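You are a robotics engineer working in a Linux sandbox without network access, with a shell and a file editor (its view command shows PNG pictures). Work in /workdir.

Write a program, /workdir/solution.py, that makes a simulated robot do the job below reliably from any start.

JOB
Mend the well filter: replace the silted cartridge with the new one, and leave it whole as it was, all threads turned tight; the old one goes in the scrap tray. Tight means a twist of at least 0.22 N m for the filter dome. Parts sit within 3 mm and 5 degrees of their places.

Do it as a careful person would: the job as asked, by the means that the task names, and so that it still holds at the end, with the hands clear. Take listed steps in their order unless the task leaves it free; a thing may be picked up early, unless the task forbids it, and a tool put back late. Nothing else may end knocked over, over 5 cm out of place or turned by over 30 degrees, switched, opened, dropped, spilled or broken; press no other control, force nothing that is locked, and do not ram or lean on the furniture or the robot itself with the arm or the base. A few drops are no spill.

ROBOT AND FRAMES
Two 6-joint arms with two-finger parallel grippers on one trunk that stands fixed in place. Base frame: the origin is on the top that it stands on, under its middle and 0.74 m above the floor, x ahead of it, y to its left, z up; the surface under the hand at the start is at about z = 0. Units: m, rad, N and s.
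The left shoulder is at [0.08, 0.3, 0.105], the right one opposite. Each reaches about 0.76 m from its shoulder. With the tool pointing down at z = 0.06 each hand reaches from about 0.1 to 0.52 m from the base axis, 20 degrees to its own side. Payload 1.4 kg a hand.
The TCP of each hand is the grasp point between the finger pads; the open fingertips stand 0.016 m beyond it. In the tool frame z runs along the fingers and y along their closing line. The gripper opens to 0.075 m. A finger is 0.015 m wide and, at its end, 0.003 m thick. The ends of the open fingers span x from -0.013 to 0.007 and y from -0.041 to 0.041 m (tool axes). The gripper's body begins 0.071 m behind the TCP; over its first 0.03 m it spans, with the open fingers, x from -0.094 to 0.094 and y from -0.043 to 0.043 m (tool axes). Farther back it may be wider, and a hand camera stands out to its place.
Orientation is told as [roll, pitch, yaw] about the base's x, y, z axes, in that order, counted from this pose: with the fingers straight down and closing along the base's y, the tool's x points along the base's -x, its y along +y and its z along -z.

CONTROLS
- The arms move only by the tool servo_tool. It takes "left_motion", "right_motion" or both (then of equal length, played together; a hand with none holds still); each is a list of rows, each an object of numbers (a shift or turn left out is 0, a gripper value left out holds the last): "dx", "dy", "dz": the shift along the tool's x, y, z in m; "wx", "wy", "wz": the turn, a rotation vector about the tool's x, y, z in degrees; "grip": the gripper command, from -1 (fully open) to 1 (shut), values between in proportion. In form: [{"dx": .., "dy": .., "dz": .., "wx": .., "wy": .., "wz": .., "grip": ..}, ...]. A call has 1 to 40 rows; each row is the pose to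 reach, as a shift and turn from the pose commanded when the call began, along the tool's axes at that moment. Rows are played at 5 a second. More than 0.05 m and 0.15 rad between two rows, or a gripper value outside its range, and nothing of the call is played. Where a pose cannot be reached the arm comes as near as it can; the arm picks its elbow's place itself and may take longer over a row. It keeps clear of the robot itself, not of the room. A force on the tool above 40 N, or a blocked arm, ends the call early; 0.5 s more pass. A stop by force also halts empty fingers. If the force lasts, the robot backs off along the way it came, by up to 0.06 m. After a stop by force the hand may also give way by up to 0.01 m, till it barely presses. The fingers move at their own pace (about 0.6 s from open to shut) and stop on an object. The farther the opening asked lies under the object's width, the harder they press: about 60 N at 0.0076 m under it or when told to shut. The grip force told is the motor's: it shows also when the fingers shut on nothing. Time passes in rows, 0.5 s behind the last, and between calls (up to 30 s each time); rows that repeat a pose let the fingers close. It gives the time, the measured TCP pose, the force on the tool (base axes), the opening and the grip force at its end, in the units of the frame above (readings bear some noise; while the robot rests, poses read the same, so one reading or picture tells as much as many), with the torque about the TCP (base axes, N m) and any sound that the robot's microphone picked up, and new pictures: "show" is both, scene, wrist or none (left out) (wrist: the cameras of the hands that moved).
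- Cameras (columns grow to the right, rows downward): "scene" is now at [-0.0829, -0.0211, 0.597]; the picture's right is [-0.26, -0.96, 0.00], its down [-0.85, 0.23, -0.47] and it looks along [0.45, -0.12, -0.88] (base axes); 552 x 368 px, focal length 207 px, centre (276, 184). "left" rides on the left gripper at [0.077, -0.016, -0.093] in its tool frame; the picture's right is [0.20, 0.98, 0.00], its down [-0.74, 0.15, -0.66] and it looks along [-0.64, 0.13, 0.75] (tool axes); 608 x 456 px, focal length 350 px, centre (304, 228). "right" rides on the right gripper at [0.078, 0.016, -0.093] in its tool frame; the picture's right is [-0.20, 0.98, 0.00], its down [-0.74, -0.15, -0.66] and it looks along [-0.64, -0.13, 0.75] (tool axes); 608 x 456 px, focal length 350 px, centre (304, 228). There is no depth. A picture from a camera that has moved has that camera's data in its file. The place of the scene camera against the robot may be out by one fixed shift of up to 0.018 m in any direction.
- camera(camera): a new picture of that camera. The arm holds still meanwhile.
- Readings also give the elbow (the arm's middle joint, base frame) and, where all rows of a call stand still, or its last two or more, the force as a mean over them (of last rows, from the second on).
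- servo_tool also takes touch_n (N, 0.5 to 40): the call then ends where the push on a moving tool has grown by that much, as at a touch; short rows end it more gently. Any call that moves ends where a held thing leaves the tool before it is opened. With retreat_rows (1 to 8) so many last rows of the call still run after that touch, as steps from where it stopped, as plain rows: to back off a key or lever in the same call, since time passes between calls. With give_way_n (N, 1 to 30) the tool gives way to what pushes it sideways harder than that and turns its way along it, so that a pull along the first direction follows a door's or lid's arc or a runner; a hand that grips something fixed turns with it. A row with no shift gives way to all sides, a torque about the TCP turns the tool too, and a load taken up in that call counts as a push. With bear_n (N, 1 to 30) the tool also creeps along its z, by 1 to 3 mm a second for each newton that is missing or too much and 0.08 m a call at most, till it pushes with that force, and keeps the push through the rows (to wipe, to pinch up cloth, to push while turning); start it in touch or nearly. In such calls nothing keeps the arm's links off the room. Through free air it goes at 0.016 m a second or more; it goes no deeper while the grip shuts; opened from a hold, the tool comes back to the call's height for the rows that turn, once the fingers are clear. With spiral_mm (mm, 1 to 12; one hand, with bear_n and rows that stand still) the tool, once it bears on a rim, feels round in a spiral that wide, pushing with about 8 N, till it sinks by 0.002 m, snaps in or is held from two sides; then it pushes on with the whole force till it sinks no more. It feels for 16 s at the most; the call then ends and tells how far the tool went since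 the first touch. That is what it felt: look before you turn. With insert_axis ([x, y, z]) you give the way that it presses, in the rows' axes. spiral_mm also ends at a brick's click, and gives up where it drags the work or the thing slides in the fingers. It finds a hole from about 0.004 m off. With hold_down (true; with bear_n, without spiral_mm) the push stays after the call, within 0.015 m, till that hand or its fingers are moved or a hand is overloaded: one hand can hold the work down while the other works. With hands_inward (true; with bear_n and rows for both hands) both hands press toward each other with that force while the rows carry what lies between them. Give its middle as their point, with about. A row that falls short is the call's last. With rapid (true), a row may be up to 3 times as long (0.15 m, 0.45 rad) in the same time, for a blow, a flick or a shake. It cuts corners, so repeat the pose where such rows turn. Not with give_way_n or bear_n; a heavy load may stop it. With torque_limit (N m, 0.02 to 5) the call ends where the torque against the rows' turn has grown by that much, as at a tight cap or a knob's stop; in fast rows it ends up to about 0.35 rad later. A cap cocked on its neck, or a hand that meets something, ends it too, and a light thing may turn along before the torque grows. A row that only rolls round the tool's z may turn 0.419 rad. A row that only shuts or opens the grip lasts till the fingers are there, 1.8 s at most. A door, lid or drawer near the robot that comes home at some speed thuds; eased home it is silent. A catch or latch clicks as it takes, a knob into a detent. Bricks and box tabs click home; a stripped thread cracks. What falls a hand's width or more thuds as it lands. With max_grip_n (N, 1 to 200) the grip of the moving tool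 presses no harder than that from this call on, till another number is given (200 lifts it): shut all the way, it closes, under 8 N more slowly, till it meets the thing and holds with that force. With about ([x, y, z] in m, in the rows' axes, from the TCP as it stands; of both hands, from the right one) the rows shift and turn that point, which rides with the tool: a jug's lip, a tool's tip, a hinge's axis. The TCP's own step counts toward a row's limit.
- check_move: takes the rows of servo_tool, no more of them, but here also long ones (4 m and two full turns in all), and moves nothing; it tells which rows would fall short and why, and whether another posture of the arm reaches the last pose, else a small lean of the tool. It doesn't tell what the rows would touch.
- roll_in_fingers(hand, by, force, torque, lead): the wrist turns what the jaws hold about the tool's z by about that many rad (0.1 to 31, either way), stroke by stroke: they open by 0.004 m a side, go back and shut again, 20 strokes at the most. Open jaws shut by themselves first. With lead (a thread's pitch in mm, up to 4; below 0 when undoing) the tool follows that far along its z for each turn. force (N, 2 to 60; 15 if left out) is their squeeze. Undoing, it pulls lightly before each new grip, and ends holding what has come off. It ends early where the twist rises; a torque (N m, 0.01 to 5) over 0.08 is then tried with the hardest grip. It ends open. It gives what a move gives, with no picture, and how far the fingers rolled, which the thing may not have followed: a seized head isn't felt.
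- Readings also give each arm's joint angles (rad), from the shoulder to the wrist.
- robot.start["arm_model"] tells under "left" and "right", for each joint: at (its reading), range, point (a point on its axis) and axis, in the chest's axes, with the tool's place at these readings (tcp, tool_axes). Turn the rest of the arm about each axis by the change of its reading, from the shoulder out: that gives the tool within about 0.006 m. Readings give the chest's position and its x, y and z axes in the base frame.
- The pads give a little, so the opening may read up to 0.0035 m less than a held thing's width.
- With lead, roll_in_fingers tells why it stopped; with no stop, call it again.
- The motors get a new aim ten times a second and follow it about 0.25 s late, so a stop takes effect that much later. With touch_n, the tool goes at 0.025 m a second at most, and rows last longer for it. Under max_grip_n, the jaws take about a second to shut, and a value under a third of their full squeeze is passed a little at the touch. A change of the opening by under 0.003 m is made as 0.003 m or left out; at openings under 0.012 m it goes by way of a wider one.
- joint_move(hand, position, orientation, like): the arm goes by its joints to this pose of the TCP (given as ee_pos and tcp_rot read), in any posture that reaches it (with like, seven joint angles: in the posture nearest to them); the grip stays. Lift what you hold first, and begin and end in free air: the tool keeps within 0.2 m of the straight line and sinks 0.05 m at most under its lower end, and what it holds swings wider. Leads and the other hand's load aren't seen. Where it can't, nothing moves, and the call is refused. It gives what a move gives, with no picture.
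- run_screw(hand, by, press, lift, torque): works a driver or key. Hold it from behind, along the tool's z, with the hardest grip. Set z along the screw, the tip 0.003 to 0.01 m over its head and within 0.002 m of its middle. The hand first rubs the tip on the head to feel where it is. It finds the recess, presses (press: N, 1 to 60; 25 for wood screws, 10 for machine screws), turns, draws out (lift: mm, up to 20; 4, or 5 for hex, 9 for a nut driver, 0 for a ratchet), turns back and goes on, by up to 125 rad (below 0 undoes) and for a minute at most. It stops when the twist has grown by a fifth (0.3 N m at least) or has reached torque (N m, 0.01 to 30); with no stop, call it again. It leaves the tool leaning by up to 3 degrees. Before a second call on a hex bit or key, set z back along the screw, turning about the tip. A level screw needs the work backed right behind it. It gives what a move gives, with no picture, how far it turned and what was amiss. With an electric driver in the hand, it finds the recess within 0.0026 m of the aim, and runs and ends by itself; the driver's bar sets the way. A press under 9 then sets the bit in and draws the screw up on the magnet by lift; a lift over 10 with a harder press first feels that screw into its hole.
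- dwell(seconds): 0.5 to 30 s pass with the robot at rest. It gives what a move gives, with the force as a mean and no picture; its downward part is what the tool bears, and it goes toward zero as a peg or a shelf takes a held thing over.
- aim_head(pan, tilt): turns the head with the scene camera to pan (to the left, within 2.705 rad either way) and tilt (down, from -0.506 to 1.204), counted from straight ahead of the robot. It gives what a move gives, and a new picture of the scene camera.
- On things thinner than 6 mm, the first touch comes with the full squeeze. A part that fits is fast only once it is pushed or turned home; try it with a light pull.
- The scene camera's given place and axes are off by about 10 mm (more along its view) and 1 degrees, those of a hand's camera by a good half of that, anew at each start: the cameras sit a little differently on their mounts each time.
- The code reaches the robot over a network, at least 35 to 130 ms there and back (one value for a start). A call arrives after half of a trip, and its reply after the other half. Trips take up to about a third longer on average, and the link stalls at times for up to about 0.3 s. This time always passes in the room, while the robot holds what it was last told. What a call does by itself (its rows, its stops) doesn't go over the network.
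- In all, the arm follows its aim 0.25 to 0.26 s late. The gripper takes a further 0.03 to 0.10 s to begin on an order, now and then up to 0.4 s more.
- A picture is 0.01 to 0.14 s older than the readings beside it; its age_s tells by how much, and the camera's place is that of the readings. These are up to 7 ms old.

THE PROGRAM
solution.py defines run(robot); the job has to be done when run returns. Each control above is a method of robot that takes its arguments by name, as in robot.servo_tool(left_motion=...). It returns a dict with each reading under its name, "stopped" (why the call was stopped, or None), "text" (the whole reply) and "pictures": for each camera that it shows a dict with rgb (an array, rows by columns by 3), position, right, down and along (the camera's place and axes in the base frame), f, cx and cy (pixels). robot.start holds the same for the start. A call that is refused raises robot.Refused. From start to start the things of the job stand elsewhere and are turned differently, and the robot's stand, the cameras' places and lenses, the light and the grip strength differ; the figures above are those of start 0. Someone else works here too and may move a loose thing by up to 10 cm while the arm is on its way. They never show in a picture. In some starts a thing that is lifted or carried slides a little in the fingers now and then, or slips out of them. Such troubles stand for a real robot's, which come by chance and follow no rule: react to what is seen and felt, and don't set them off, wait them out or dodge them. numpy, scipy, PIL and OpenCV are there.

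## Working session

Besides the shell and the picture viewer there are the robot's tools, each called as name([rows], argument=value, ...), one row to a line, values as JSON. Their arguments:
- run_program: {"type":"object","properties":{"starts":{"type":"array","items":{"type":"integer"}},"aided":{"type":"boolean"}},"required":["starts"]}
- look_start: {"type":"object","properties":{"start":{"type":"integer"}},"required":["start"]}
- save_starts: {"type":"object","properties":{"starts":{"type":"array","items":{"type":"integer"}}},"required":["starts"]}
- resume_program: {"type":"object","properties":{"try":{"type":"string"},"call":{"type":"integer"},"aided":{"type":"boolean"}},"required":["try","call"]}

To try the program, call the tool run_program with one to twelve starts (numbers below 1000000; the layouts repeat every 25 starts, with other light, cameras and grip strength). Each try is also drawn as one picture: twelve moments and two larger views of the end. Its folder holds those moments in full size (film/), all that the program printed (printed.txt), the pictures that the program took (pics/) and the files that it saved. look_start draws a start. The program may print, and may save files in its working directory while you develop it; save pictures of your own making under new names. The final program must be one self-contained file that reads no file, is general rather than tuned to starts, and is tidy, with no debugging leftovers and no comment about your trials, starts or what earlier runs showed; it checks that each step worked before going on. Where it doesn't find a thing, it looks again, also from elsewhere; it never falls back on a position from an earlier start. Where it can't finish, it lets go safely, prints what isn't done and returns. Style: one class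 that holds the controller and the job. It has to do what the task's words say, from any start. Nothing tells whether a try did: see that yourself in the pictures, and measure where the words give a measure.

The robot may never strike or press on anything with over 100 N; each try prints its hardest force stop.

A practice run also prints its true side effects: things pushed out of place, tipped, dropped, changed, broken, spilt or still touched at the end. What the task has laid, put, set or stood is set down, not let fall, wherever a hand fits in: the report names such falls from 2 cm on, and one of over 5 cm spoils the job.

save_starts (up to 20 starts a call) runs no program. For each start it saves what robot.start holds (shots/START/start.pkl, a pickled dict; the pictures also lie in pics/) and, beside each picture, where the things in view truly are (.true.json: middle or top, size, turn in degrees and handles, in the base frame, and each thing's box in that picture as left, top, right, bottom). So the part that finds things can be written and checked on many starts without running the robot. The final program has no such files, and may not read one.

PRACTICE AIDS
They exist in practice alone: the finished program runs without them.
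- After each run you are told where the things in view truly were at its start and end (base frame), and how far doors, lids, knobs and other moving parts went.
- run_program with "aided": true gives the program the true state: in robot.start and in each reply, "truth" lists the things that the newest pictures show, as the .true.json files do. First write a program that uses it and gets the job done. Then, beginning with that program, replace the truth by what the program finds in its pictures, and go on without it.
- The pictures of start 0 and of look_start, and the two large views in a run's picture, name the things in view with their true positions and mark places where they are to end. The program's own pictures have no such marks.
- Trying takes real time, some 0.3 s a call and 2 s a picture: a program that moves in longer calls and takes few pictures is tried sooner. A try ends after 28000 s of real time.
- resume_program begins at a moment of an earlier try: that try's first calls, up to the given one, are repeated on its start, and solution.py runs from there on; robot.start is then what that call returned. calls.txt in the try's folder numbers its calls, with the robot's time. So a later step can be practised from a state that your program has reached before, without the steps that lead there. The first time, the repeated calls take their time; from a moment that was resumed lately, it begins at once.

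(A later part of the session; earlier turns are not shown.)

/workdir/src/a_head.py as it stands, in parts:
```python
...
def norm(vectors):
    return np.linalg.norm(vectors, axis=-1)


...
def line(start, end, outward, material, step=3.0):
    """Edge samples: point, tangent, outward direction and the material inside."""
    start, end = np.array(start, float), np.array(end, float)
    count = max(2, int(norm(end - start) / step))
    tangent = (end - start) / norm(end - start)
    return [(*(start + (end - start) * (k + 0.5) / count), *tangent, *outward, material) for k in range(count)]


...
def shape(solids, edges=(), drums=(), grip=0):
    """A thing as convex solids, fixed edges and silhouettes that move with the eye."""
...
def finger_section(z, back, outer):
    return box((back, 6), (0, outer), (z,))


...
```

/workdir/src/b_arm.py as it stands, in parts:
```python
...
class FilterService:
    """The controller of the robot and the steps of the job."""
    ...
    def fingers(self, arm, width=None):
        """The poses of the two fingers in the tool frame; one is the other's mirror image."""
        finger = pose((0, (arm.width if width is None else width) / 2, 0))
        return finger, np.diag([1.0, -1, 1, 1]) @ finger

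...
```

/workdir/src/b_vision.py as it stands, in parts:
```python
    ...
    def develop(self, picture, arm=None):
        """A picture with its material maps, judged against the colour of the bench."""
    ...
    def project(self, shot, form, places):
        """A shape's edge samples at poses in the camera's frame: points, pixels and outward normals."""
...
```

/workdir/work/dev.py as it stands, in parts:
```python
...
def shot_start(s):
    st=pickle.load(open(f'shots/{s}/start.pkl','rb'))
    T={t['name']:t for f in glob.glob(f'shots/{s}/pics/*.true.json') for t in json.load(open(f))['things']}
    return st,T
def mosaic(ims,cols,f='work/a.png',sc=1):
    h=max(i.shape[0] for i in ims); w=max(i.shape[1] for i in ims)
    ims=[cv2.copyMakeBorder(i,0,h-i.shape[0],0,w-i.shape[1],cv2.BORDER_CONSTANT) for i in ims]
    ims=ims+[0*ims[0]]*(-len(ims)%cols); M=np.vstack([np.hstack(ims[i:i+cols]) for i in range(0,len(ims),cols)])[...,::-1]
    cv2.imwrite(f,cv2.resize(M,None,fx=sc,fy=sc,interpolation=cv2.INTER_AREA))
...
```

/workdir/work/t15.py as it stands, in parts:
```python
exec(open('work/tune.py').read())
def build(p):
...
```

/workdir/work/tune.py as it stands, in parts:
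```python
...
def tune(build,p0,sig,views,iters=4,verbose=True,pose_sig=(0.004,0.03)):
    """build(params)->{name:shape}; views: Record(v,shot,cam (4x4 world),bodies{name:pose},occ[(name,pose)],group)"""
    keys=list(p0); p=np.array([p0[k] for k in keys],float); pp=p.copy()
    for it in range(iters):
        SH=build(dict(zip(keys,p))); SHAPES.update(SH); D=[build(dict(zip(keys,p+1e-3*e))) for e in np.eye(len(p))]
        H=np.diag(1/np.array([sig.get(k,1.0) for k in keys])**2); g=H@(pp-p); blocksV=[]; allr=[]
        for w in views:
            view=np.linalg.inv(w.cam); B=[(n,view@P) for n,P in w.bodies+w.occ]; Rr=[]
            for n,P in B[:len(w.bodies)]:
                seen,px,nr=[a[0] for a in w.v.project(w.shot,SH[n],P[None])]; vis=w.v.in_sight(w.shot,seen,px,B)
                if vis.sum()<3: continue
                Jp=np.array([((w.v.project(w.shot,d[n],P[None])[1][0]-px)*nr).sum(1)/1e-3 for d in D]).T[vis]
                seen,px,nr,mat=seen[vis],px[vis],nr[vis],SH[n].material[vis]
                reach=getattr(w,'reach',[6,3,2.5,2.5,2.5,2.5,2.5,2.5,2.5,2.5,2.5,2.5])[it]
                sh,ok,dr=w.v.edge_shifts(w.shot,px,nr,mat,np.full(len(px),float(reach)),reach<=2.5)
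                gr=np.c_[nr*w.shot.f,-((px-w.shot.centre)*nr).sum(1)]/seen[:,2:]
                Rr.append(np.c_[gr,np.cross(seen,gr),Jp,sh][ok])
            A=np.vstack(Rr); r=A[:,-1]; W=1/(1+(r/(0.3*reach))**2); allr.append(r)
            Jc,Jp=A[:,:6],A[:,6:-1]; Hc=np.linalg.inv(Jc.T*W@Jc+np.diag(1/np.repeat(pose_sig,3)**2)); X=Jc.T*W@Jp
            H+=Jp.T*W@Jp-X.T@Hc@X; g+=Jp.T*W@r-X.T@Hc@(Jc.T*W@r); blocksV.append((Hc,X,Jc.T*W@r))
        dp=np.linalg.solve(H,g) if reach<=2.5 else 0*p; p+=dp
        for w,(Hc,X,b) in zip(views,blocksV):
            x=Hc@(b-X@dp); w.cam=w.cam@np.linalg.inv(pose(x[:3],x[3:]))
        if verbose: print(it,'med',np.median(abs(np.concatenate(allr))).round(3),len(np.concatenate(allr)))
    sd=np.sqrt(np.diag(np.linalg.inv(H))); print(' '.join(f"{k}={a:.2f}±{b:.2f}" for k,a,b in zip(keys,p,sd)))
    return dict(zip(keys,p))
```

```bash
cd /workdir; python - <<'EOF'
p='work/tune.py'; s=open(p).read()
s=s.replace("H+=Jp.T*W@Jp-X.T@Hc@X; g+=Jp.T*W@r-X.T@Hc@(Jc.T*W@r); blocksV.append((Hc,X,Jc.T*W@r))",
"b=Jc.T*W@r\n            if getattr(w,'pull',False):\n                E=np.linalg.inv(w.c0)@w.cam; b=b+np.r_[E[:3,3],Rotation.from_matrix(E[:3,:3]).as_rotvec()]/np.repeat(pose_sig,3)**2\n            H+=Jp.T*W@Jp-X.T@Hc@X; g+=Jp.T*W@r-X.T@Hc@b; blocksV.append((Hc,X,b))")
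open(p,'w').write(s)
EOF
cat > work/t16.py <<'EOF'
exec(open('work/tune.py').read())
def seg(a,b,out,n):
    a,b=np.array(a,float),np.array(b,float); return line(a,b,out,DARK,norm(b-a)/(n+0.5))
def build(p):
    p=Record(**p)
    e=seg((p.ax,p.ay,12),(p.bx,p.by,-4),(0,1,0),8)+seg((p.cx,p.cy,-20),(p.dx,p.dy,-45),(0,1,0),8)+seg((p.ex,p.ey,11),(p.fx,p.fy,-15),(0,-1,0),14)+seg((p.tx,p.t0,p.tz),(p.tx,p.t1,p.tz),(1,0,1),6)
    return dict(finger=shape([np.vstack([finger_section(14, -3, 1), finger_section(-8, -10, 2)])-[2,-1,0]],e))
p0=dict(ax=6,ay=3,bx=6,by=4.5,cx=6,cy=9,dx=6,dy=19,ex=-3,ey=0,fx=-25,fy=0,tx=3,t0=0.7,t1=2.3,tz=16)
views=[]
for s in range(25):
    st,T=shot_start(s); v=FilterService(Record(start=st))
    for a in v.arms:
        shot=v.develop(st['pictures'][a.side],a)
        views.append(Record(v=v,shot=shot,cam=a.mount.copy(),c0=a.mount.copy(),pull=True,bodies=[('finger',f) for f in v.fingers(a)],occ=[],reach=[25,18,12,8,5,3,2.5,2.5,2.5,2.5,2.5,2.5,2.5,2.5],rgb=st['pictures'][a.side]['rgb']))
p=tune(build,p0,{k:3 for k in p0}|dict(tz=0.01,t0=0.01,t1=0.01),views,14,pose_sig=(0.004/0.5,0.01/0.5))
d=np.array([np.r_[gap(w.c0,w.cam)] for w in views])*[1e3,1e3,1e3,57,57,57]; print(d[::2].mean(0),d[1::2].mean(0),d.std(0))
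ims=[]
for w in views[:6]:
    im=cv2.resize((255*(w.rgb[130:400]/255.)**0.7).astype(np.uint8),None,fx=1.6,fy=1.6,interpolation=cv2.INTER_CUBIC)
    for n,P in w.bodies:
        for u in w.v.project(w.shot,SHAPES[n],(np.linalg.inv(w.cam)@P)[None])[1][0]: cv2.circle(im,((u-[0,130]+.5)*1.6-.5).round().astype(int),1,(255,0,0),-1)
    ims.append(im)
mosaic(ims,2)
EOF
time python work/t16.py
```

```text
0 med 7.75 2614
1 med 1.704 2776
2 med 1.167 2745
3 med 0.875 2626
4 med 0.75 2452
5 med 0.537 2239
6 med 0.903 2566
7 med 0.476 2672
8 med 0.336 2691
9 med 0.305 2712
10 med 0.268 2738
11 med 0.243 2771
12 med 0.232 2767
13 med 0.222 2768
ax=6.34±0.92 ay=2.16±0.56 bx=6.81±0.90 by=4.66±0.55 cx=8.24±0.92 cy=6.90±0.72 dx=9.22±1.02 dy=16.21±0.89 ex=-6.83±1.51 ey=-0.24±0.43 fx=-28.51±1.43 fy=0.11±0.42 tx=3.01±1.05 t0=0.70±0.01 t1=2.30±0.01 tz=16.00±0.01
[-0.153  0.922  2.43  -0.387 -0.076  0.065] [ 0.505 -1.746 -1.91  -0.247  0.103 -0.058] [3.914 3.553 5.994 1.55  1.061 0.594]
real	0m5.000s
user	0m4.360s
sys	0m0.772s
```

View /workdir/work/a.png

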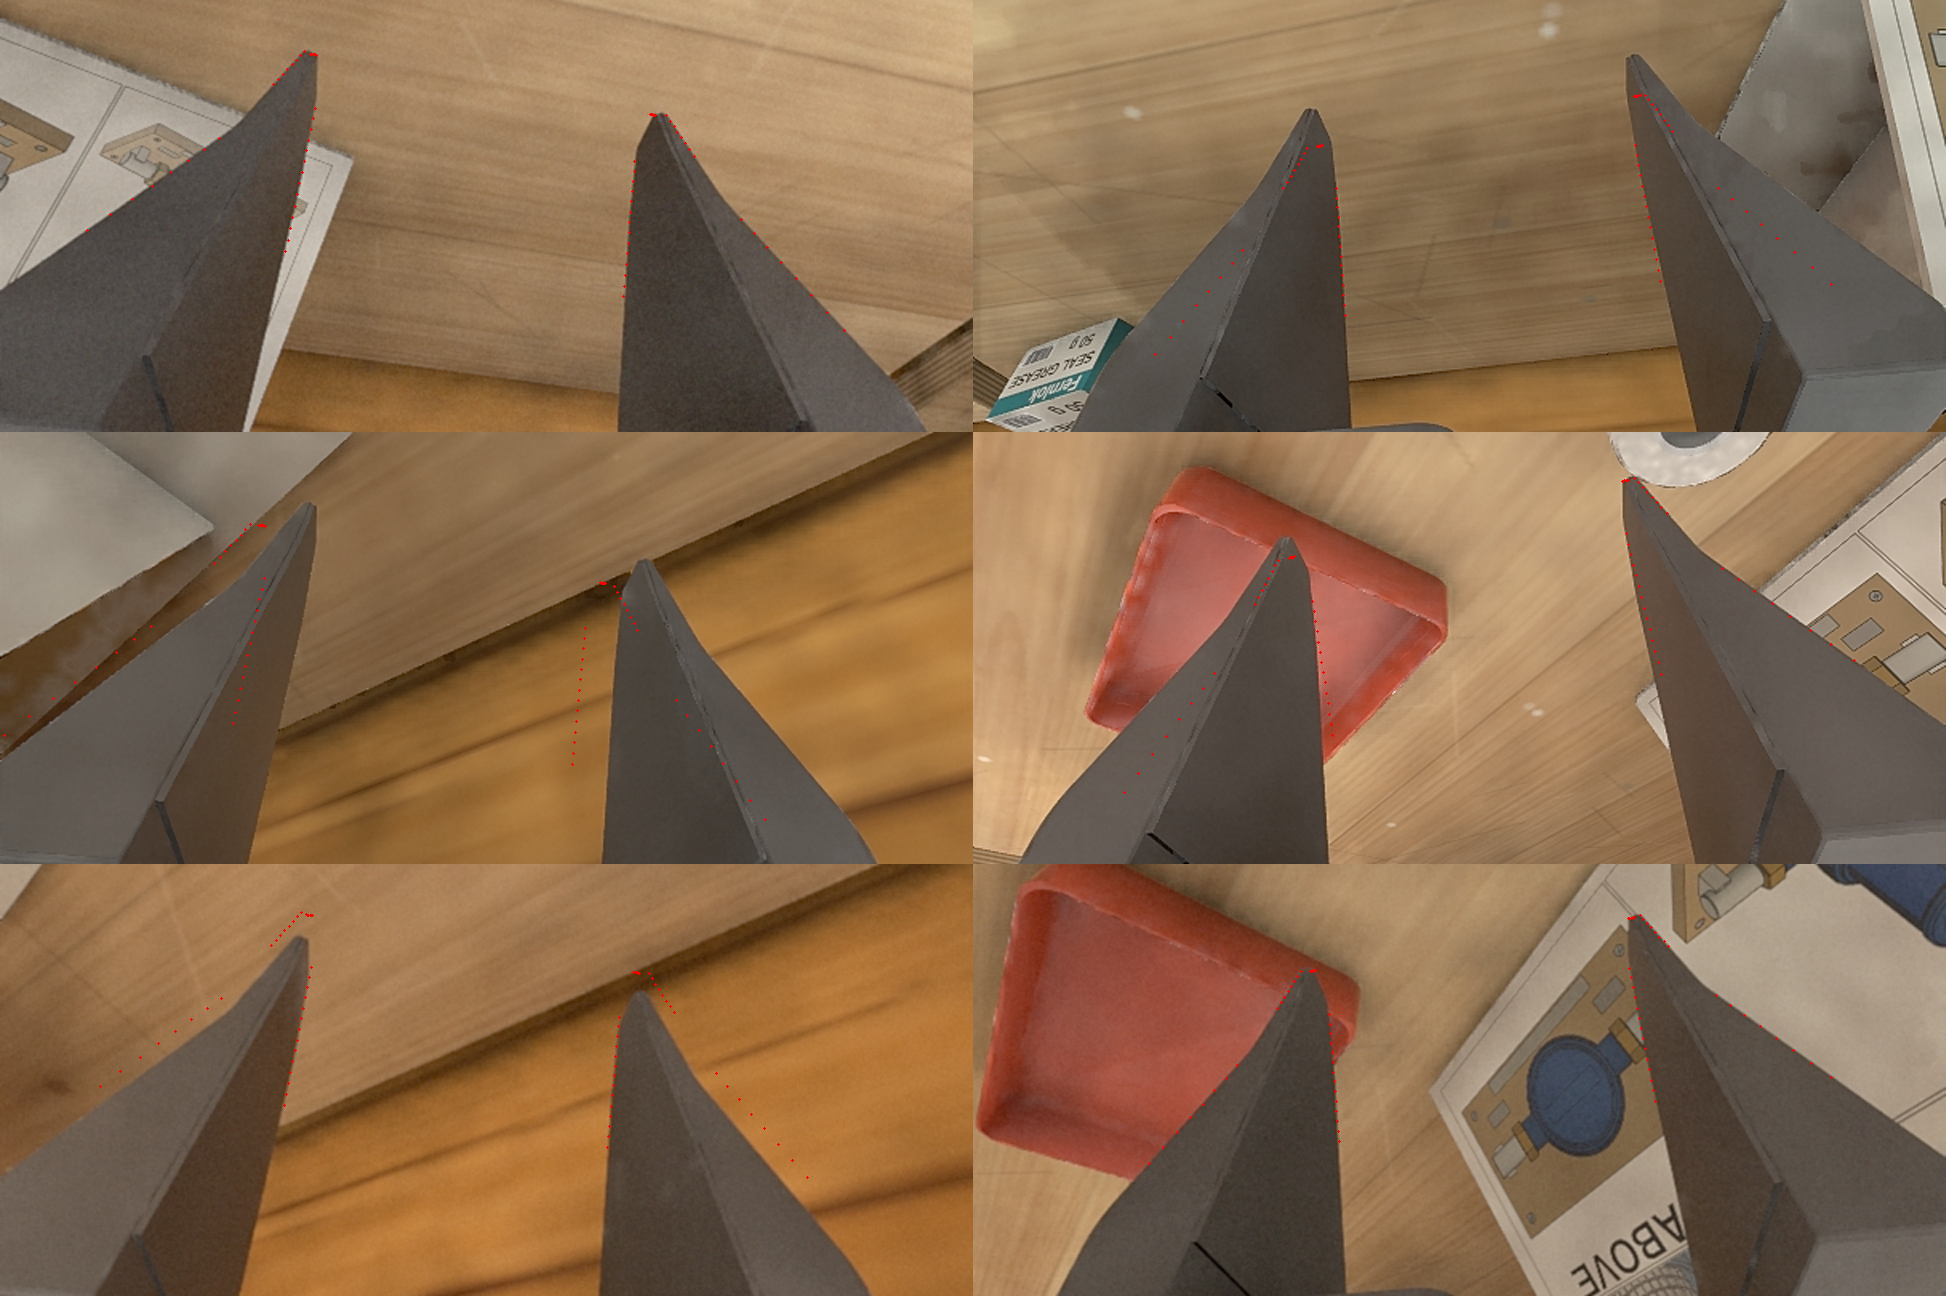

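```bash
cd /workdir; ls; ls src work; cat src/a_head.py
```

```text
pics
runs
shots
solution.py
src
start0
work
src:
a_head.py
b_arm.py
b_vision.py

work:
a.png
ba0.pkl
ba1.pkl
ba_005_start0.pkl
ba_010_start1.pkl
ba_010_start15.pkl
ba_010_start2.pkl
ba_010_start22.pkl
ba_010_start25.pkl
ba_010_start4.pkl
ba_in.pkl
dev.py
fit0.py
kin.py
lib0.py
lib1.py
lib2.py
m0.png
m12.png
m16.png
m4.png
m8.png
meas.py
mos.py
sfm.py
summ.py
t1.py
t10.py
t11.py
t12.py
t13.py
t14.py
t15.py
t16.py
t2.py
t3.py
t4.py
t5.py
t6.py
t7.py
t8.py
t9.py
tune.py
v005.pkl
v008.pkl
"""Replaces the cartridge of a well filter.

All work is done in the frame of the filter's board: the origin is on the bench
under the filter's axis, x runs from IN to OUT and z is up. The scene camera finds
things roughly. The hand cameras fit the things' outlines, and the same fit
estimates how far each arm truly is from where its motors read it.
"""
from types import SimpleNamespace as Record

import cv2
import numpy as np
from scipy.linalg import block_diag
from scipy.ndimage import map_coordinates
from scipy.spatial import ConvexHull
from scipy.spatial.transform import Rotation

MM, DEG = 1e-3, np.pi / 180
UP = np.array([0.0, 0.0, 1.0])
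DOWNWARD = np.diag([-1.0, 1.0, -1.0, 1.0])
JOINTS = [0, 1, 3, 4, 5, 6]
BLUE, PALE, STEEL, DARK, RED, BROWN, SHADE = range(7)


# ---------------------------------------------------------------- rigid motions

def pose(shift=(0, 0, 0), turn=(0, 0, 0)):
    """The 4 x 4 pose of a shift and a rotation vector."""
    result = np.eye(4)
    result[:3, :3] = cv2.Rodrigues(np.array(turn, float))[0]
    result[:3, 3] = shift
    return result


def framed(position, axes):
    """The pose with this position and these three axes."""
    result = pose(position)
    result[:3, :3] = Rotation.from_matrix(np.transpose(axes)).as_matrix()
    return result


def upright(point, yaw=0.0):
    return pose(point, yaw * UP)


def raised(place, height):
    return pose(height * UP) @ place


def turned(place, turn, pivot):
    """A pose turned by a rotation vector about a point."""
    return pose(pivot, turn) @ pose(-np.asarray(pivot)) @ place


def gap(start, end):
    """The shift and the rotation vector from one pose to another."""
    turn = Rotation.from_matrix(end[:3, :3] @ start[:3, :3].T).as_rotvec()
    return end[:3, 3] - start[:3, 3], turn


def between(start, end, step, turn_step=0.11):
    """Even steps on the straight way from one pose to another."""
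    shift, turn = gap(start, end)
    count = int(max(norm(shift) / step, norm(turn) / turn_step)) + 1
    return [pose(start[:3, 3] + shift * k / count, turn * k / count) @ pose(-start[:3, 3]) @ start
            for k in range(1, count + 1)]


def apply(place, points):
    return points @ np.swapaxes(place[..., :3, :3], -1, -2) + place[..., None, :3, 3]


def norm(vectors):
    return np.linalg.norm(vectors, axis=-1)


def wrap(angle, period=2 * np.pi):
    return (angle + period / 2) % period - period / 2


def yaw_of(place):
    """The direction at right angles to a pose's y axis, seen from above."""
    return np.arctan2(-place[0, 1], place[1, 1])


def ramp(values, low, high):
    return np.clip((values - low) / (high - low), 0, 1)


def grid(*axes):
    return np.stack(np.meshgrid(*axes, indexing="ij"), -1).reshape(-1, len(axes))


def span(half, step):
    return np.arange(-round(half / step), round(half / step) + 1) * step


def standing(rows):
    """Upright poses from rows of x, y, z and yaw."""
    result = np.tile(np.eye(4), (len(rows), 1, 1))
    result[:, :3, :3] = Rotation.from_rotvec(rows[:, 3:] * UP).as_matrix()
    result[:, :3, 3] = rows[:, :3]
    return result


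# ---------------------------------------------------------------- shapes (in mm)

def box(xs, ys, zs):
    return grid(xs, ys, zs)


def prism(radius, bottom, top, count=24):
    angles = np.arange(count) * 2 * np.pi / count
    return np.array([(radius * np.cos(a), radius * np.sin(a), z) for a in angles for z in (bottom, top)])


def line(start, end, outward, material, step=3.0):
    """Edge samples: point, tangent, outward direction and the material inside."""
    start, end = np.array(start, float), np.array(end, float)
    count = max(2, int(norm(end - start) / step))
    tangent = (end - start) / norm(end - start)
    return [(*(start + (end - start) * (k + 0.5) / count), *tangent, *outward, material) for k in range(count)]


def polygon(corners, material, step=3.0):
    corners = np.array(corners, float)
    samples = []
    for start, end in zip(corners, np.roll(corners, 1, 0)):
        outward = (start + end) / 2 - corners.mean(0)
        samples += line(start, end, outward / norm(outward), material, step)
    return samples


def plate(x, y, z, length, width, material, step=3.0):
    signs = (1, 1), (1, -1), (-1, -1), (-1, 1)
    return polygon([(x + i * length / 2, y + j * width / 2, z) for i, j in signs], material, step)


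def disc(x, y, z, radius, material, count):
    angles = np.arange(count) * 2 * np.pi / count
    return [(x + radius * c, y + radius * s, z, -s, c, 0, c, s, 0, material)
            for c, s in zip(np.cos(angles), np.sin(angles))]


def drum(radius, bottom, top, material, ends=(-1, 1), step=3.0):
    """Silhouette samples of a cylinder: radius, height, share of the arc, end and material."""
    heights = np.arange(bottom + step / 2, top, step)
    shares = np.linspace(-0.92, 0.92, int(2.9 * radius / step))
    return ([(radius, z, side, 0, material) for z in heights for side in (-1, 1)]
            + [(radius, top if end > 0 else bottom, share, end, material) for end in ends for share in shares])


def shape(solids, edges=(), drums=(), grip=0):
    """A thing as convex solids, fixed edges and silhouettes that move with the eye."""
    edges, drums = np.reshape(edges, (-1, 10)), np.reshape(drums, (-1, 5))
    planes = [np.unique(ConvexHull(np.multiply(s, MM)).equations.round(7), axis=0) for s in solids]
    return Record(planes=planes, corners=np.vstack(solids) * MM, grip=grip * MM * UP,
                  edges=edges[:, :9] * ([MM] * 3 + [1] * 6),
                  drums=drums[:, :4] * [MM, MM, 1, 1], material=np.r_[edges[:, 9], drums[:, 4]].astype(int))


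def outline(form, eyes):
    """Points, tangents and outward directions of a shape's edges, seen from each eye."""
    radius, height, share, end = form.drums.T
    x, y, z = eyes.T[:, :, None]
    half = np.arccos(np.minimum(radius / np.hypot(x, y), 1))
    angle = np.arctan2(y, x) + np.where(end * (z - height) > 0, np.pi + share * (np.pi - half), share * half)
    c, s, arc = np.cos(angle), np.sin(angle), abs(end)
    columns = radius * c, radius * s, height, -s * arc, c * arc, 1 - arc, c, s, end
    fixed = np.broadcast_to(form.edges, (len(eyes), *form.edges.shape))
    return np.split(np.concatenate([fixed, np.stack(np.broadcast_arrays(*columns), -1)], 1), 3, -1)


def distance(form, points):
    """A lower bound of the distance from points, in the shape's frame, to its solids."""
    return np.min([(points @ p[:, :3].T + p[:, 3]).max(-1) for p in form.planes], 0)


def blocks(form, eye, points, shrink=0.8 * MM):
    """Whether the shape lies between the eye and each of the points."""
    blocked = np.zeros(len(points), bool)
    for planes in form.planes:
        start = planes[:, :3] @ eye + planes[:, 3] + shrink
        rate = (points - eye) @ planes[:, :3].T + 1e-12
        crossing = -start / rate
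        blocked |= np.where(rate < 0, crossing, 0).max(1).clip(0) < np.where(rate > 0, crossing, 1).min(1).clip(max=1)
    return blocked


def cartridge(material, core):
    return shape([prism(24, 0, 70)], disc(0, 0, 70, *core, 24), drum(24, 0, 70, material), grip=58)


def finger_section(z, back, outer):
    return box((back, 6), (0, outer), (z,))


SHAPES = {
    "filter": shape(
        [box((-110, 110), (-60, 60), (0, 14)), prism(41, 14, 50), prism(35, 50, 63),
         box((-106, 106), (-12, 12), (20, 47)), box((-226, -154), (-60, 10), (0, 22))],
        plate(0, -52, 14, 130, 12, PALE) + plate(-72, -32, 14, 26, 12, PALE) + plate(72, -32, 14, 26, 12, PALE)
        + [s for x in (-98, 98) for y in (-48, 48) for s in disc(x, y, 14.5, 4, STEEL, 10)],
        drum(43.7, 14.7, 15, BLUE, [-1]) + drum(41, 22, 48, BLUE, []) + drum(34.2, 63, 63.8, BLUE, [1])),
    "dome": shape(
        [prism(41, 0, 14), prism(35.8, 14, 75), box((-27, 27), (-7, 7), (75, 97))],
        plate(0, 0, 97, 54, 14, SHADE) + plate(0, 0, 76, 54, 14, SHADE),
        drum(41, 0, 14, BLUE, [-1]) + drum(35.8, 70, 74, BLUE), grip=97),
    "screen": shape([prism(28.5, 0, 61)], disc(0, 0, 61, 28.5, STEEL, 48), drum(28.5, 0, 61, STEEL, [-1]), grip=50),
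    "bung": shape([prism(8, 0, 12), prism(22, 12, 16), prism(9, 16, 34)], (),
                  drum(22, 12, 16, DARK) + drum(9, 16, 34, DARK, [1]), grip=35),
    "old cartridge": cartridge(BROWN, (12, STEEL)),
    "new cartridge": cartridge(PALE, (9.5, DARK)),
    "tray": shape([box((-95, 95), (-70, 70), (0, 35))],
                  plate(0, 0, 35, 190, 140, RED, 8) + plate(0, 0, 0, 186, 136, RED, 8)),
    "leaflet": shape([np.vstack([box((-210, 210), (-97, 97), (0,)), box((-210, 210), (45, 60), (265,))])],
                     polygon([(-210, -96, 0), (210, -96, 0), (210, 55, 265), (-210, 55, 265)], PALE, 20)),
    "finger": shape(
        [np.vstack([finger_section(16, -3, 3), finger_section(-8, -20, 5)]),
         np.vstack([finger_section(-8, -20, 5), finger_section(-55, -55, 24), finger_section(-71, -55, 27)])],
        line((6, 3, 12), (6, 4.5, -6), (0, 1, 0), DARK) + line((6, 9, -20), (6, 21, -50), (0, 1, 0), DARK)
        + line((-3, 0, 13), (-30, 0, -20), (0, -1, 0), DARK) + line((2, 0, 16), (2, 3, 16), (1, 0, 1), DARK, 0.7)),
}
```

```bash
cd /workdir; cat src/b_arm.py src/b_vision.py
```

```text
# Spheres round the gripper's body, camera and wrist, in the tool frame: x, y, z and radius.
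HAND = np.vstack([np.c_[grid((-78, -39, 0, 39, 78), (-27, 27), (-88,)), np.full(10, 19)],
                  [(80, 0, -100, 34), (40, 0, -115, 25), (-44, 0, -125, 45), (-44, 0, -175, 45)]]) * MM
FINGER = np.array([(1, 1, 13, 4), (-3, 2, 3, 6), (-16, 3, -12, 8), (0, 5, -14, 7), (-32, 8, -32, 10),
                   (-3, 8, -32, 9), (-45, 14, -55, 14), (-8, 14, -55, 14)]) * MM

# Standard deviations of an arm's errors: joint offsets, sag, its stand, its camera's
# mount, and what is left over at one posture.
ARM_SPREAD = np.r_[[2 * DEG] * 6, [1 * DEG] * 3, 15 * MM, 15 * MM, 6 * MM, 0.5 * DEG, 0.5 * DEG, 3 * DEG,
                   [4.5 * MM] * 3, [0.6 * DEG] * 3, [0.7 * MM] * 3, [0.2 * DEG] * 3]


class FilterService:
    """The controller of the robot and the steps of the job."""

    def __init__(self, robot):
        self.robot = robot
        self.frame = np.eye(4)
        self.things = {}
        self.arms = [self.describe_arm(side) for side in ("left", "right")]
        self.arm = None
        self.take_readings(robot.start)
        for arm in self.arms:
            arm.aim = arm.q.copy()

    # ------------------------------------------------------------ the arms and their errors

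    def describe_arm(self, side):
        start = self.robot.start
        model, picture = start["arm_model"][side], start["pictures"][side]
        chest = framed(start["chest position"], start["chest axes"])
        axes = np.array(model["axis"])[JOINTS] @ chest[:3, :3].T
        camera = framed(picture["position"], [picture[axis] for axis in ("right", "down", "along")])
        zero = np.array(model["at"])[JOINTS]
        return Record(side=side, zero=zero, q=zero, limits=np.array(model["range"])[JOINTS].T,
                      points=apply(chest, np.array(model["point"])[JOINTS]), axes=axes / norm(axes)[:, None],
                      tcp=chest @ framed(model["tcp"], model["tool_axes"]),
                      mount=np.linalg.inv(self.reading(start, side)) @ camera,
                      errors=np.zeros(len(ARM_SPREAD)), cov=np.diag(ARM_SPREAD ** 2), calibrated=False)

    @staticmethod
    def reading(reply, side):
        turn = Rotation.from_euler("xyz", reply[side + "_tcp_rot"]).as_rotvec()
        return pose(reply[side + "_ee_pos"], turn) @ DOWNWARD

    def take_readings(self, reply):
        """Takes over the joint angles; what was learnt of a posture fades as the arm leaves it."""
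        self.reply = reply
        for arm in self.arms:
            angles = np.array(reply[arm.side + "_joint angles"])[JOINTS]
            q = self.correct(arm, angles, self.chain(arm, angles)[0], self.reading(reply, arm.side))
            keep = np.r_[np.ones(21), np.full(6, np.exp(-norm(q - arm.q) / 0.5))]
            arm.errors = arm.errors * keep
            arm.cov = arm.cov * np.outer(keep, keep) + np.diag((1 - keep ** 2) * ARM_SPREAD ** 2)
            arm.q, arm.width = q, reply[arm.side + "_grip_width"]

    @staticmethod
    def chain(arm, q):
        """The tool's pose at these joint angles, with a point on each joint's axis and the axes."""
        place, points, axes = np.eye(4), [], []
        for point, axis, angle in zip(arm.points, arm.axes, q - arm.zero):
            points.append(place[:3, :3] @ point + place[:3, 3])
            axes.append(place[:3, :3] @ axis)
            link = pose(point, axis * angle)
            link[:3, 3] -= link[:3, :3] @ point
            place = place @ link
        return place @ arm.tcp, np.array(points), np.array(axes)

    def correct(self, arm, q, now, goal):
        """One Newton step of the joints that takes the tool from one pose toward another."""
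        tool, points, axes = self.chain(arm, q)
        jacobian = np.vstack([np.cross(axes, tool[:3, 3] - points).T, 0.2 * axes.T])
        shift, turn = gap(now, goal)
        step = jacobian.T @ np.linalg.solve(jacobian @ jacobian.T + 1e-6 * np.eye(6), np.r_[shift, 0.2 * turn])
        return q + step * min(1, 0.5 / (abs(step).max() + 1e-9))

    def stand(self, arm, errors=None):
        """The robot's base frame as this arm has it."""
        errors = arm.errors if errors is None else errors
        return pose(errors[9:12], errors[12:15]) @ self.frame

    def tool(self, arm=None, q=None, errors=None):
        """The true pose of an arm's tool."""
        arm = arm or self.arm
        q, errors = arm.q if q is None else q, arm.errors if errors is None else errors
        tool, points, axes = self.chain(arm, q)
        levers = np.cross(axes, tool[:3, 3] - points)[:, 2] / 0.3
        true_q = q + errors[:6] + np.r_[0, errors[6:9], 0, 0] * levers
        return self.stand(arm, errors) @ self.chain(arm, true_q)[0] @ pose(errors[21:24], errors[24:27])

    def solve(self, arm, goal, q=None):
        """The joint angles that bring the tool truly to a pose, or None."""
        q = arm.q if q is None else q
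        back = np.linalg.inv(self.stand(arm))
        for _ in range(16):
            q, before = self.correct(arm, q, back @ self.tool(arm, q), back @ goal), q
            if abs(q - before).max() < 2e-3:
                return q
        return None

    def fingers(self, arm, width=None):
        """The poses of the two fingers in the tool frame; one is the other's mirror image."""
        finger = pose((0, (arm.width if width is None else width) / 2, 0))
        return finger, np.diag([1.0, -1, 1, 1]) @ finger

    def spheres(self, arm, q, width=None):
        """Centres and radii of spheres that cover an arm and its hand."""
        tool, (_, points, axes) = self.tool(arm, q), self.chain(arm, q)
        crook = points[2] + 0.24 * np.cross(points[3] - points[2], axes[2])
        bones = (points[1], points[2], 7), (crook, points[3], 7), (points[4], points[5], 2)
        links = apply(self.stand(arm), np.vstack([np.linspace(*bone) for bone in bones]))
        hand = np.vstack([HAND[:, :3]] + [apply(f, FINGER[:, :3]) for f in self.fingers(arm, width)])
        radii = np.r_[np.full(len(links), 42 * MM), HAND[:, 3], FINGER[:, 3], FINGER[:, 3]]
        return np.vstack([links, apply(tool, hand)]), radii

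    # ------------------------------------------------------------ pictures

    def develop(self, picture, arm=None):
        """A picture with its material maps, judged against the colour of the bench."""
        rgb = cv2.GaussianBlur(picture["rgb"].astype(np.float32), (0, 0), 0.7)
        red, green, blue = np.moveaxis(np.log(rgb + 8), -1, 0)
        cool, tint = blue - red, green - 0.6 * red - 0.4 * blue
        bench = (cool > -1.1) & (cool < -0.38)
        cool, tint, light = (c - np.median(c[bench]) for c in (cool, tint, green))
        blue, red = ramp(cool, 0.75, 1.1), ramp(-tint, 0.2, 0.35)
        steel, dark = ramp(cool, 0.12, 0.36) * (1 - blue), ramp(-light, 0.55, 0.95)
        brown = ramp(-cv2.GaussianBlur(tint, (0, 0), 1), 0.025, 0.07) * (1 - red) * (1 - steel)
        maps = blue, steel * (1 - dark), steel, dark * (1 - blue) * (1 - red), red, brown, 0 * red
        given = framed(picture["position"], [picture[axis] for axis in ("right", "down", "along")])
        shot = Record(rgb=rgb, maps=np.array(maps), light=light, cool=cool, arm=arm, given=given, f=picture["f"],
                      centre=np.array([picture["cx"], picture["cy"]]) - 0.5)
        shot.open = self.unhidden(shot)
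        return shot

    def camera(self, shot, errors=None):
        if shot.arm is None:
            return self.frame @ shot.given
        errors = shot.arm.errors if errors is None else errors
        return self.tool(shot.arm, errors=errors) @ shot.arm.mount @ pose(errors[15:18], errors[18:21])

    @staticmethod
    def pixels(shot, points):
        return points[..., :2] / np.maximum(points[..., 2:], 1e-3) * shot.f + shot.centre

    @staticmethod
    def sample(image, pixels, *layer):
        where = np.broadcast_arrays(*layer, pixels[..., 1], pixels[..., 0])
        return map_coordinates(image, where, order=1, mode="nearest")

    def unhidden(self, shot):
        """The pixels of a picture that the robot doesn't cover."""
        mask = np.zeros(shot.rgb.shape[:2], np.uint8)
        mask[2:-2, 2:-2] = 1
        view = np.linalg.inv(self.camera(shot))
        for arm in self.arms:
            if arm is shot.arm:
                mask[-50:] = 0
                for finger in self.fingers(arm):
                    corners = self.pixels(shot, apply(view @ self.tool(arm) @ finger, SHAPES["finger"].corners))
                    for part in (corners[:8], corners[8:]):
                        cv2.fillConvexPoly(mask, cv2.convexHull(part.round().astype(np.int32)), 0)
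                continue
            centres, radii = self.spheres(arm, arm.q)
            for centre, radius in zip(apply(view, centres), radii):
                if centre[2] > 0.05:
                    size = (radius + 6 * MM) * shot.f * norm(centre) / centre[2] ** 2
                    cv2.circle(mask, self.pixels(shot, centre).round().astype(int), int(min(size, 200)), 0, -1)
        return mask

    def project(self, shot, form, places):
        """A shape's edge samples at poses in the camera's frame: points, pixels and outward normals."""
        eyes = -np.einsum("kji,kj->ki", places[:, :3, :3], places[:, :3, 3])
        points, tangents, outwards = outline(form, eyes)
        seen = apply(places, points)
        pixels = self.pixels(shot, seen)
        along, out = (self.pixels(shot, apply(places, points + 1e-4 * d)) - pixels for d in (tangents, outwards))
        normals = along[..., ::-1] * [1, -1] / (norm(along)[..., None] + 1e-12)
        return seen, pixels, normals * np.sign((normals * out).sum(-1, keepdims=True))

    def contrast(self, shot, name, places, reach=4 * MM):
        """For each pose, how well a thing's materials end at its edges in a picture."""
        form, view, scores = SHAPES[name], np.linalg.inv(self.camera(shot)), []
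        for batch in np.array_split(places, len(places) // 1000 + 1):
            seen, pixels, normals = self.project(shot, form, view @ batch)
            step = normals * np.maximum(reach * shot.f / np.maximum(seen[..., 2:], 0.05), 1.5)
            inside, outside = (self.sample(shot.maps, pixels + side * step, form.material) for side in (-1, 1))
            valid = (self.sample(shot.open, pixels) > 0) & (seen[..., 2] > 0.03) & (form.material != SHADE)
            expected = np.maximum(valid.sum(1), 0.6 * (form.material != SHADE).sum())
            scores.append(((inside - outside) * valid).sum(1) / expected)
        return np.concatenate(scores)

    def edge_shifts(self, shot, pixels, normals, material, reach, sharp):
        """How far along its normal each edge is seen, and how clearly its material ends there."""
        steps = span(reach.max() + 2, 0.5)
        lines = pixels[:, None] + steps[:, None] * normals[:, None]
        profile = self.sample(shot.maps, lines, material[:, None])
        drop = profile[:, :-6] - profile[:, 6:]
        strength, least = drop, 0.3
        if sharp:
            colours = np.stack([self.sample(shot.rgb[..., k], lines) for k in range(3)], -1)
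            strength, least = norm(colours[:, 2:-4] - colours[:, 4:-2]), 6
        before, middle, after = strength[:, :-2], strength[:, 1:-1], strength[:, 2:]
        nearness = (steps[4:-4] / reach[:, None]) ** 2
        merit = np.where((middle > before) & (middle >= after) & (middle > least) & (nearness <= 1),
                         middle * np.exp(-nearness), 0)
        best = np.arange(len(pixels)), merit.argmax(1)
        bend = (before - 2 * middle + after)[best] - 1e-9
        shifts = steps[4:-4][best[1]] + np.clip(0.25 * (before - after)[best] / bend, -0.25, 0.25)
        return shifts, merit[best] > 0, drop[:, len(steps) // 2 - 3].clip(0)

    # ------------------------------------------------------------ where things are

    def note(self, name, place, on=None):
        """Records a thing's pose: on the bench, in the "hand", or on another thing."""
        self.things[name] = Record(place=place, on=on)

    def where(self, name, tool=None, nudges=None):
        thing, pivot = self.things[name], pose(SHAPES[name].grip)
        place = thing.place
        if nudges and name in nudges:
            place = place @ pivot @ nudges[name] @ np.linalg.inv(pivot)
        if thing.on == "hand":
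            return (self.tool() if tool is None else tool) @ place
        return self.where(thing.on, tool, nudges) @ place if thing.on else place

    def fit(self, shot, spreads, least=0.3):
        """Fits outlines to a hand's picture, which refines the arm's errors and the things' poses.

        spreads gives six standard deviations for each thing to be fitted. Nothing is changed
        unless the first of them is clearly seen.
        """
        arm, size = shot.arm, len(ARM_SPREAD)
        prior = np.r_[arm.errors, np.zeros(6 * len(spreads))]
        cov = block_diag(arm.cov, np.diag(np.concatenate(list(spreads.values())) ** 2))

        def nudges(state):
            return {name: pose(*row) for name, row in zip(spreads, state[size:].reshape(-1, 2, 3))}

        def bodies(state):
            tool, moved = self.tool(arm, errors=state[:size]), nudges(state)
            places = [self.where(name, tool, moved) for name in self.things]
            places += [tool @ moved.get("finger", np.eye(4)) @ finger for finger in self.fingers(arm)]
            return np.linalg.inv(self.camera(shot, state[:size])) @ places

        names = [*self.things, "finger", "finger"]
        rates = np.array([bodies(prior + step) for step in 1e-5 * np.eye(len(prior))]) @ np.linalg.inv(bodies(prior))
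        rates = np.concatenate([rates[..., :3, 3], rates[..., [2, 0, 1], [1, 2, 0]]], -1) / 1e-5
        state, information, clarity = prior, np.linalg.inv(cov), {}
        for narrowing in (1, 0.7, 0.5, 0.3, 0.15, 0.05, 0, 0, 0):
            places, terms = bodies(state), []
            for k, name in enumerate(names):
                if name not in spreads:
                    continue
                seen, pixels, normals = (a[0] for a in self.project(shot, SHAPES[name], places[k:k + 1]))
                visible = self.in_sight(shot, seen, pixels, zip(names, places))
                seen, pixels, normals, material = (a[visible] for a in (seen, pixels, normals, SHAPES[name].material))
                clarity[name] = 0
                if len(seen) < 10:
                    continue
                gradient = np.c_[normals * shot.f, -((pixels - shot.centre) * normals).sum(1)] / seen[:, 2:]
                rows = np.c_[gradient, np.cross(seen, gradient)] @ rates[:, k].T
                reach = np.clip(2.5 * narrowing * np.sqrt((rows @ cov * rows).sum(1)), 2.5, 25)
                shifts, found, drop = self.edge_shifts(shot, pixels, normals, material, reach, narrowing == 0)
                clarity[name] = drop.sum() / max((material != SHADE).sum(), 25)
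                terms.append(np.c_[rows, shifts + rows @ (state - prior), reach][found])
            if not terms:
                return False
            terms = np.vstack(terms)
            rows, shifts, reach = terms[:, :-2], terms[:, -2], terms[:, -1]
            for scale in (1, 0.4, 0.2):
                misfit = (shifts - rows @ (state - prior)) / (scale * reach)
                weighted = rows.T / (1 + misfit ** 2) / (0.6 * reach) ** 2
                posterior = np.linalg.inv(information + weighted @ rows)
                state = prior + posterior @ weighted @ shifts
        self.clarity = clarity
        if clarity[next(iter(spreads))] < least:
            return False
        arm.errors, arm.cov = state[:size], posterior[:size, :size]
        for name, nudge in nudges(state).items():
            if name in self.things and name != "filter":
                pivot = pose(SHAPES[name].grip)
                self.things[name].place = self.things[name].place @ pivot @ nudge @ np.linalg.inv(pivot)
        return True

    def in_sight(self, shot, seen, pixels, bodies):
        """Which points, given in the camera's frame, are in the picture with nothing in front."""
        height, width = shot.open.shape
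        visible = (seen[:, 2] > 0.02) & (pixels > 3).all(1) & (pixels < [width - 4, height - 55]).all(1)
        for name, place in bodies:
            back = np.linalg.inv(place)
            visible[visible] = ~blocks(SHAPES[name], back[:3, 3], apply(back, seen[visible]))
        return visible
```

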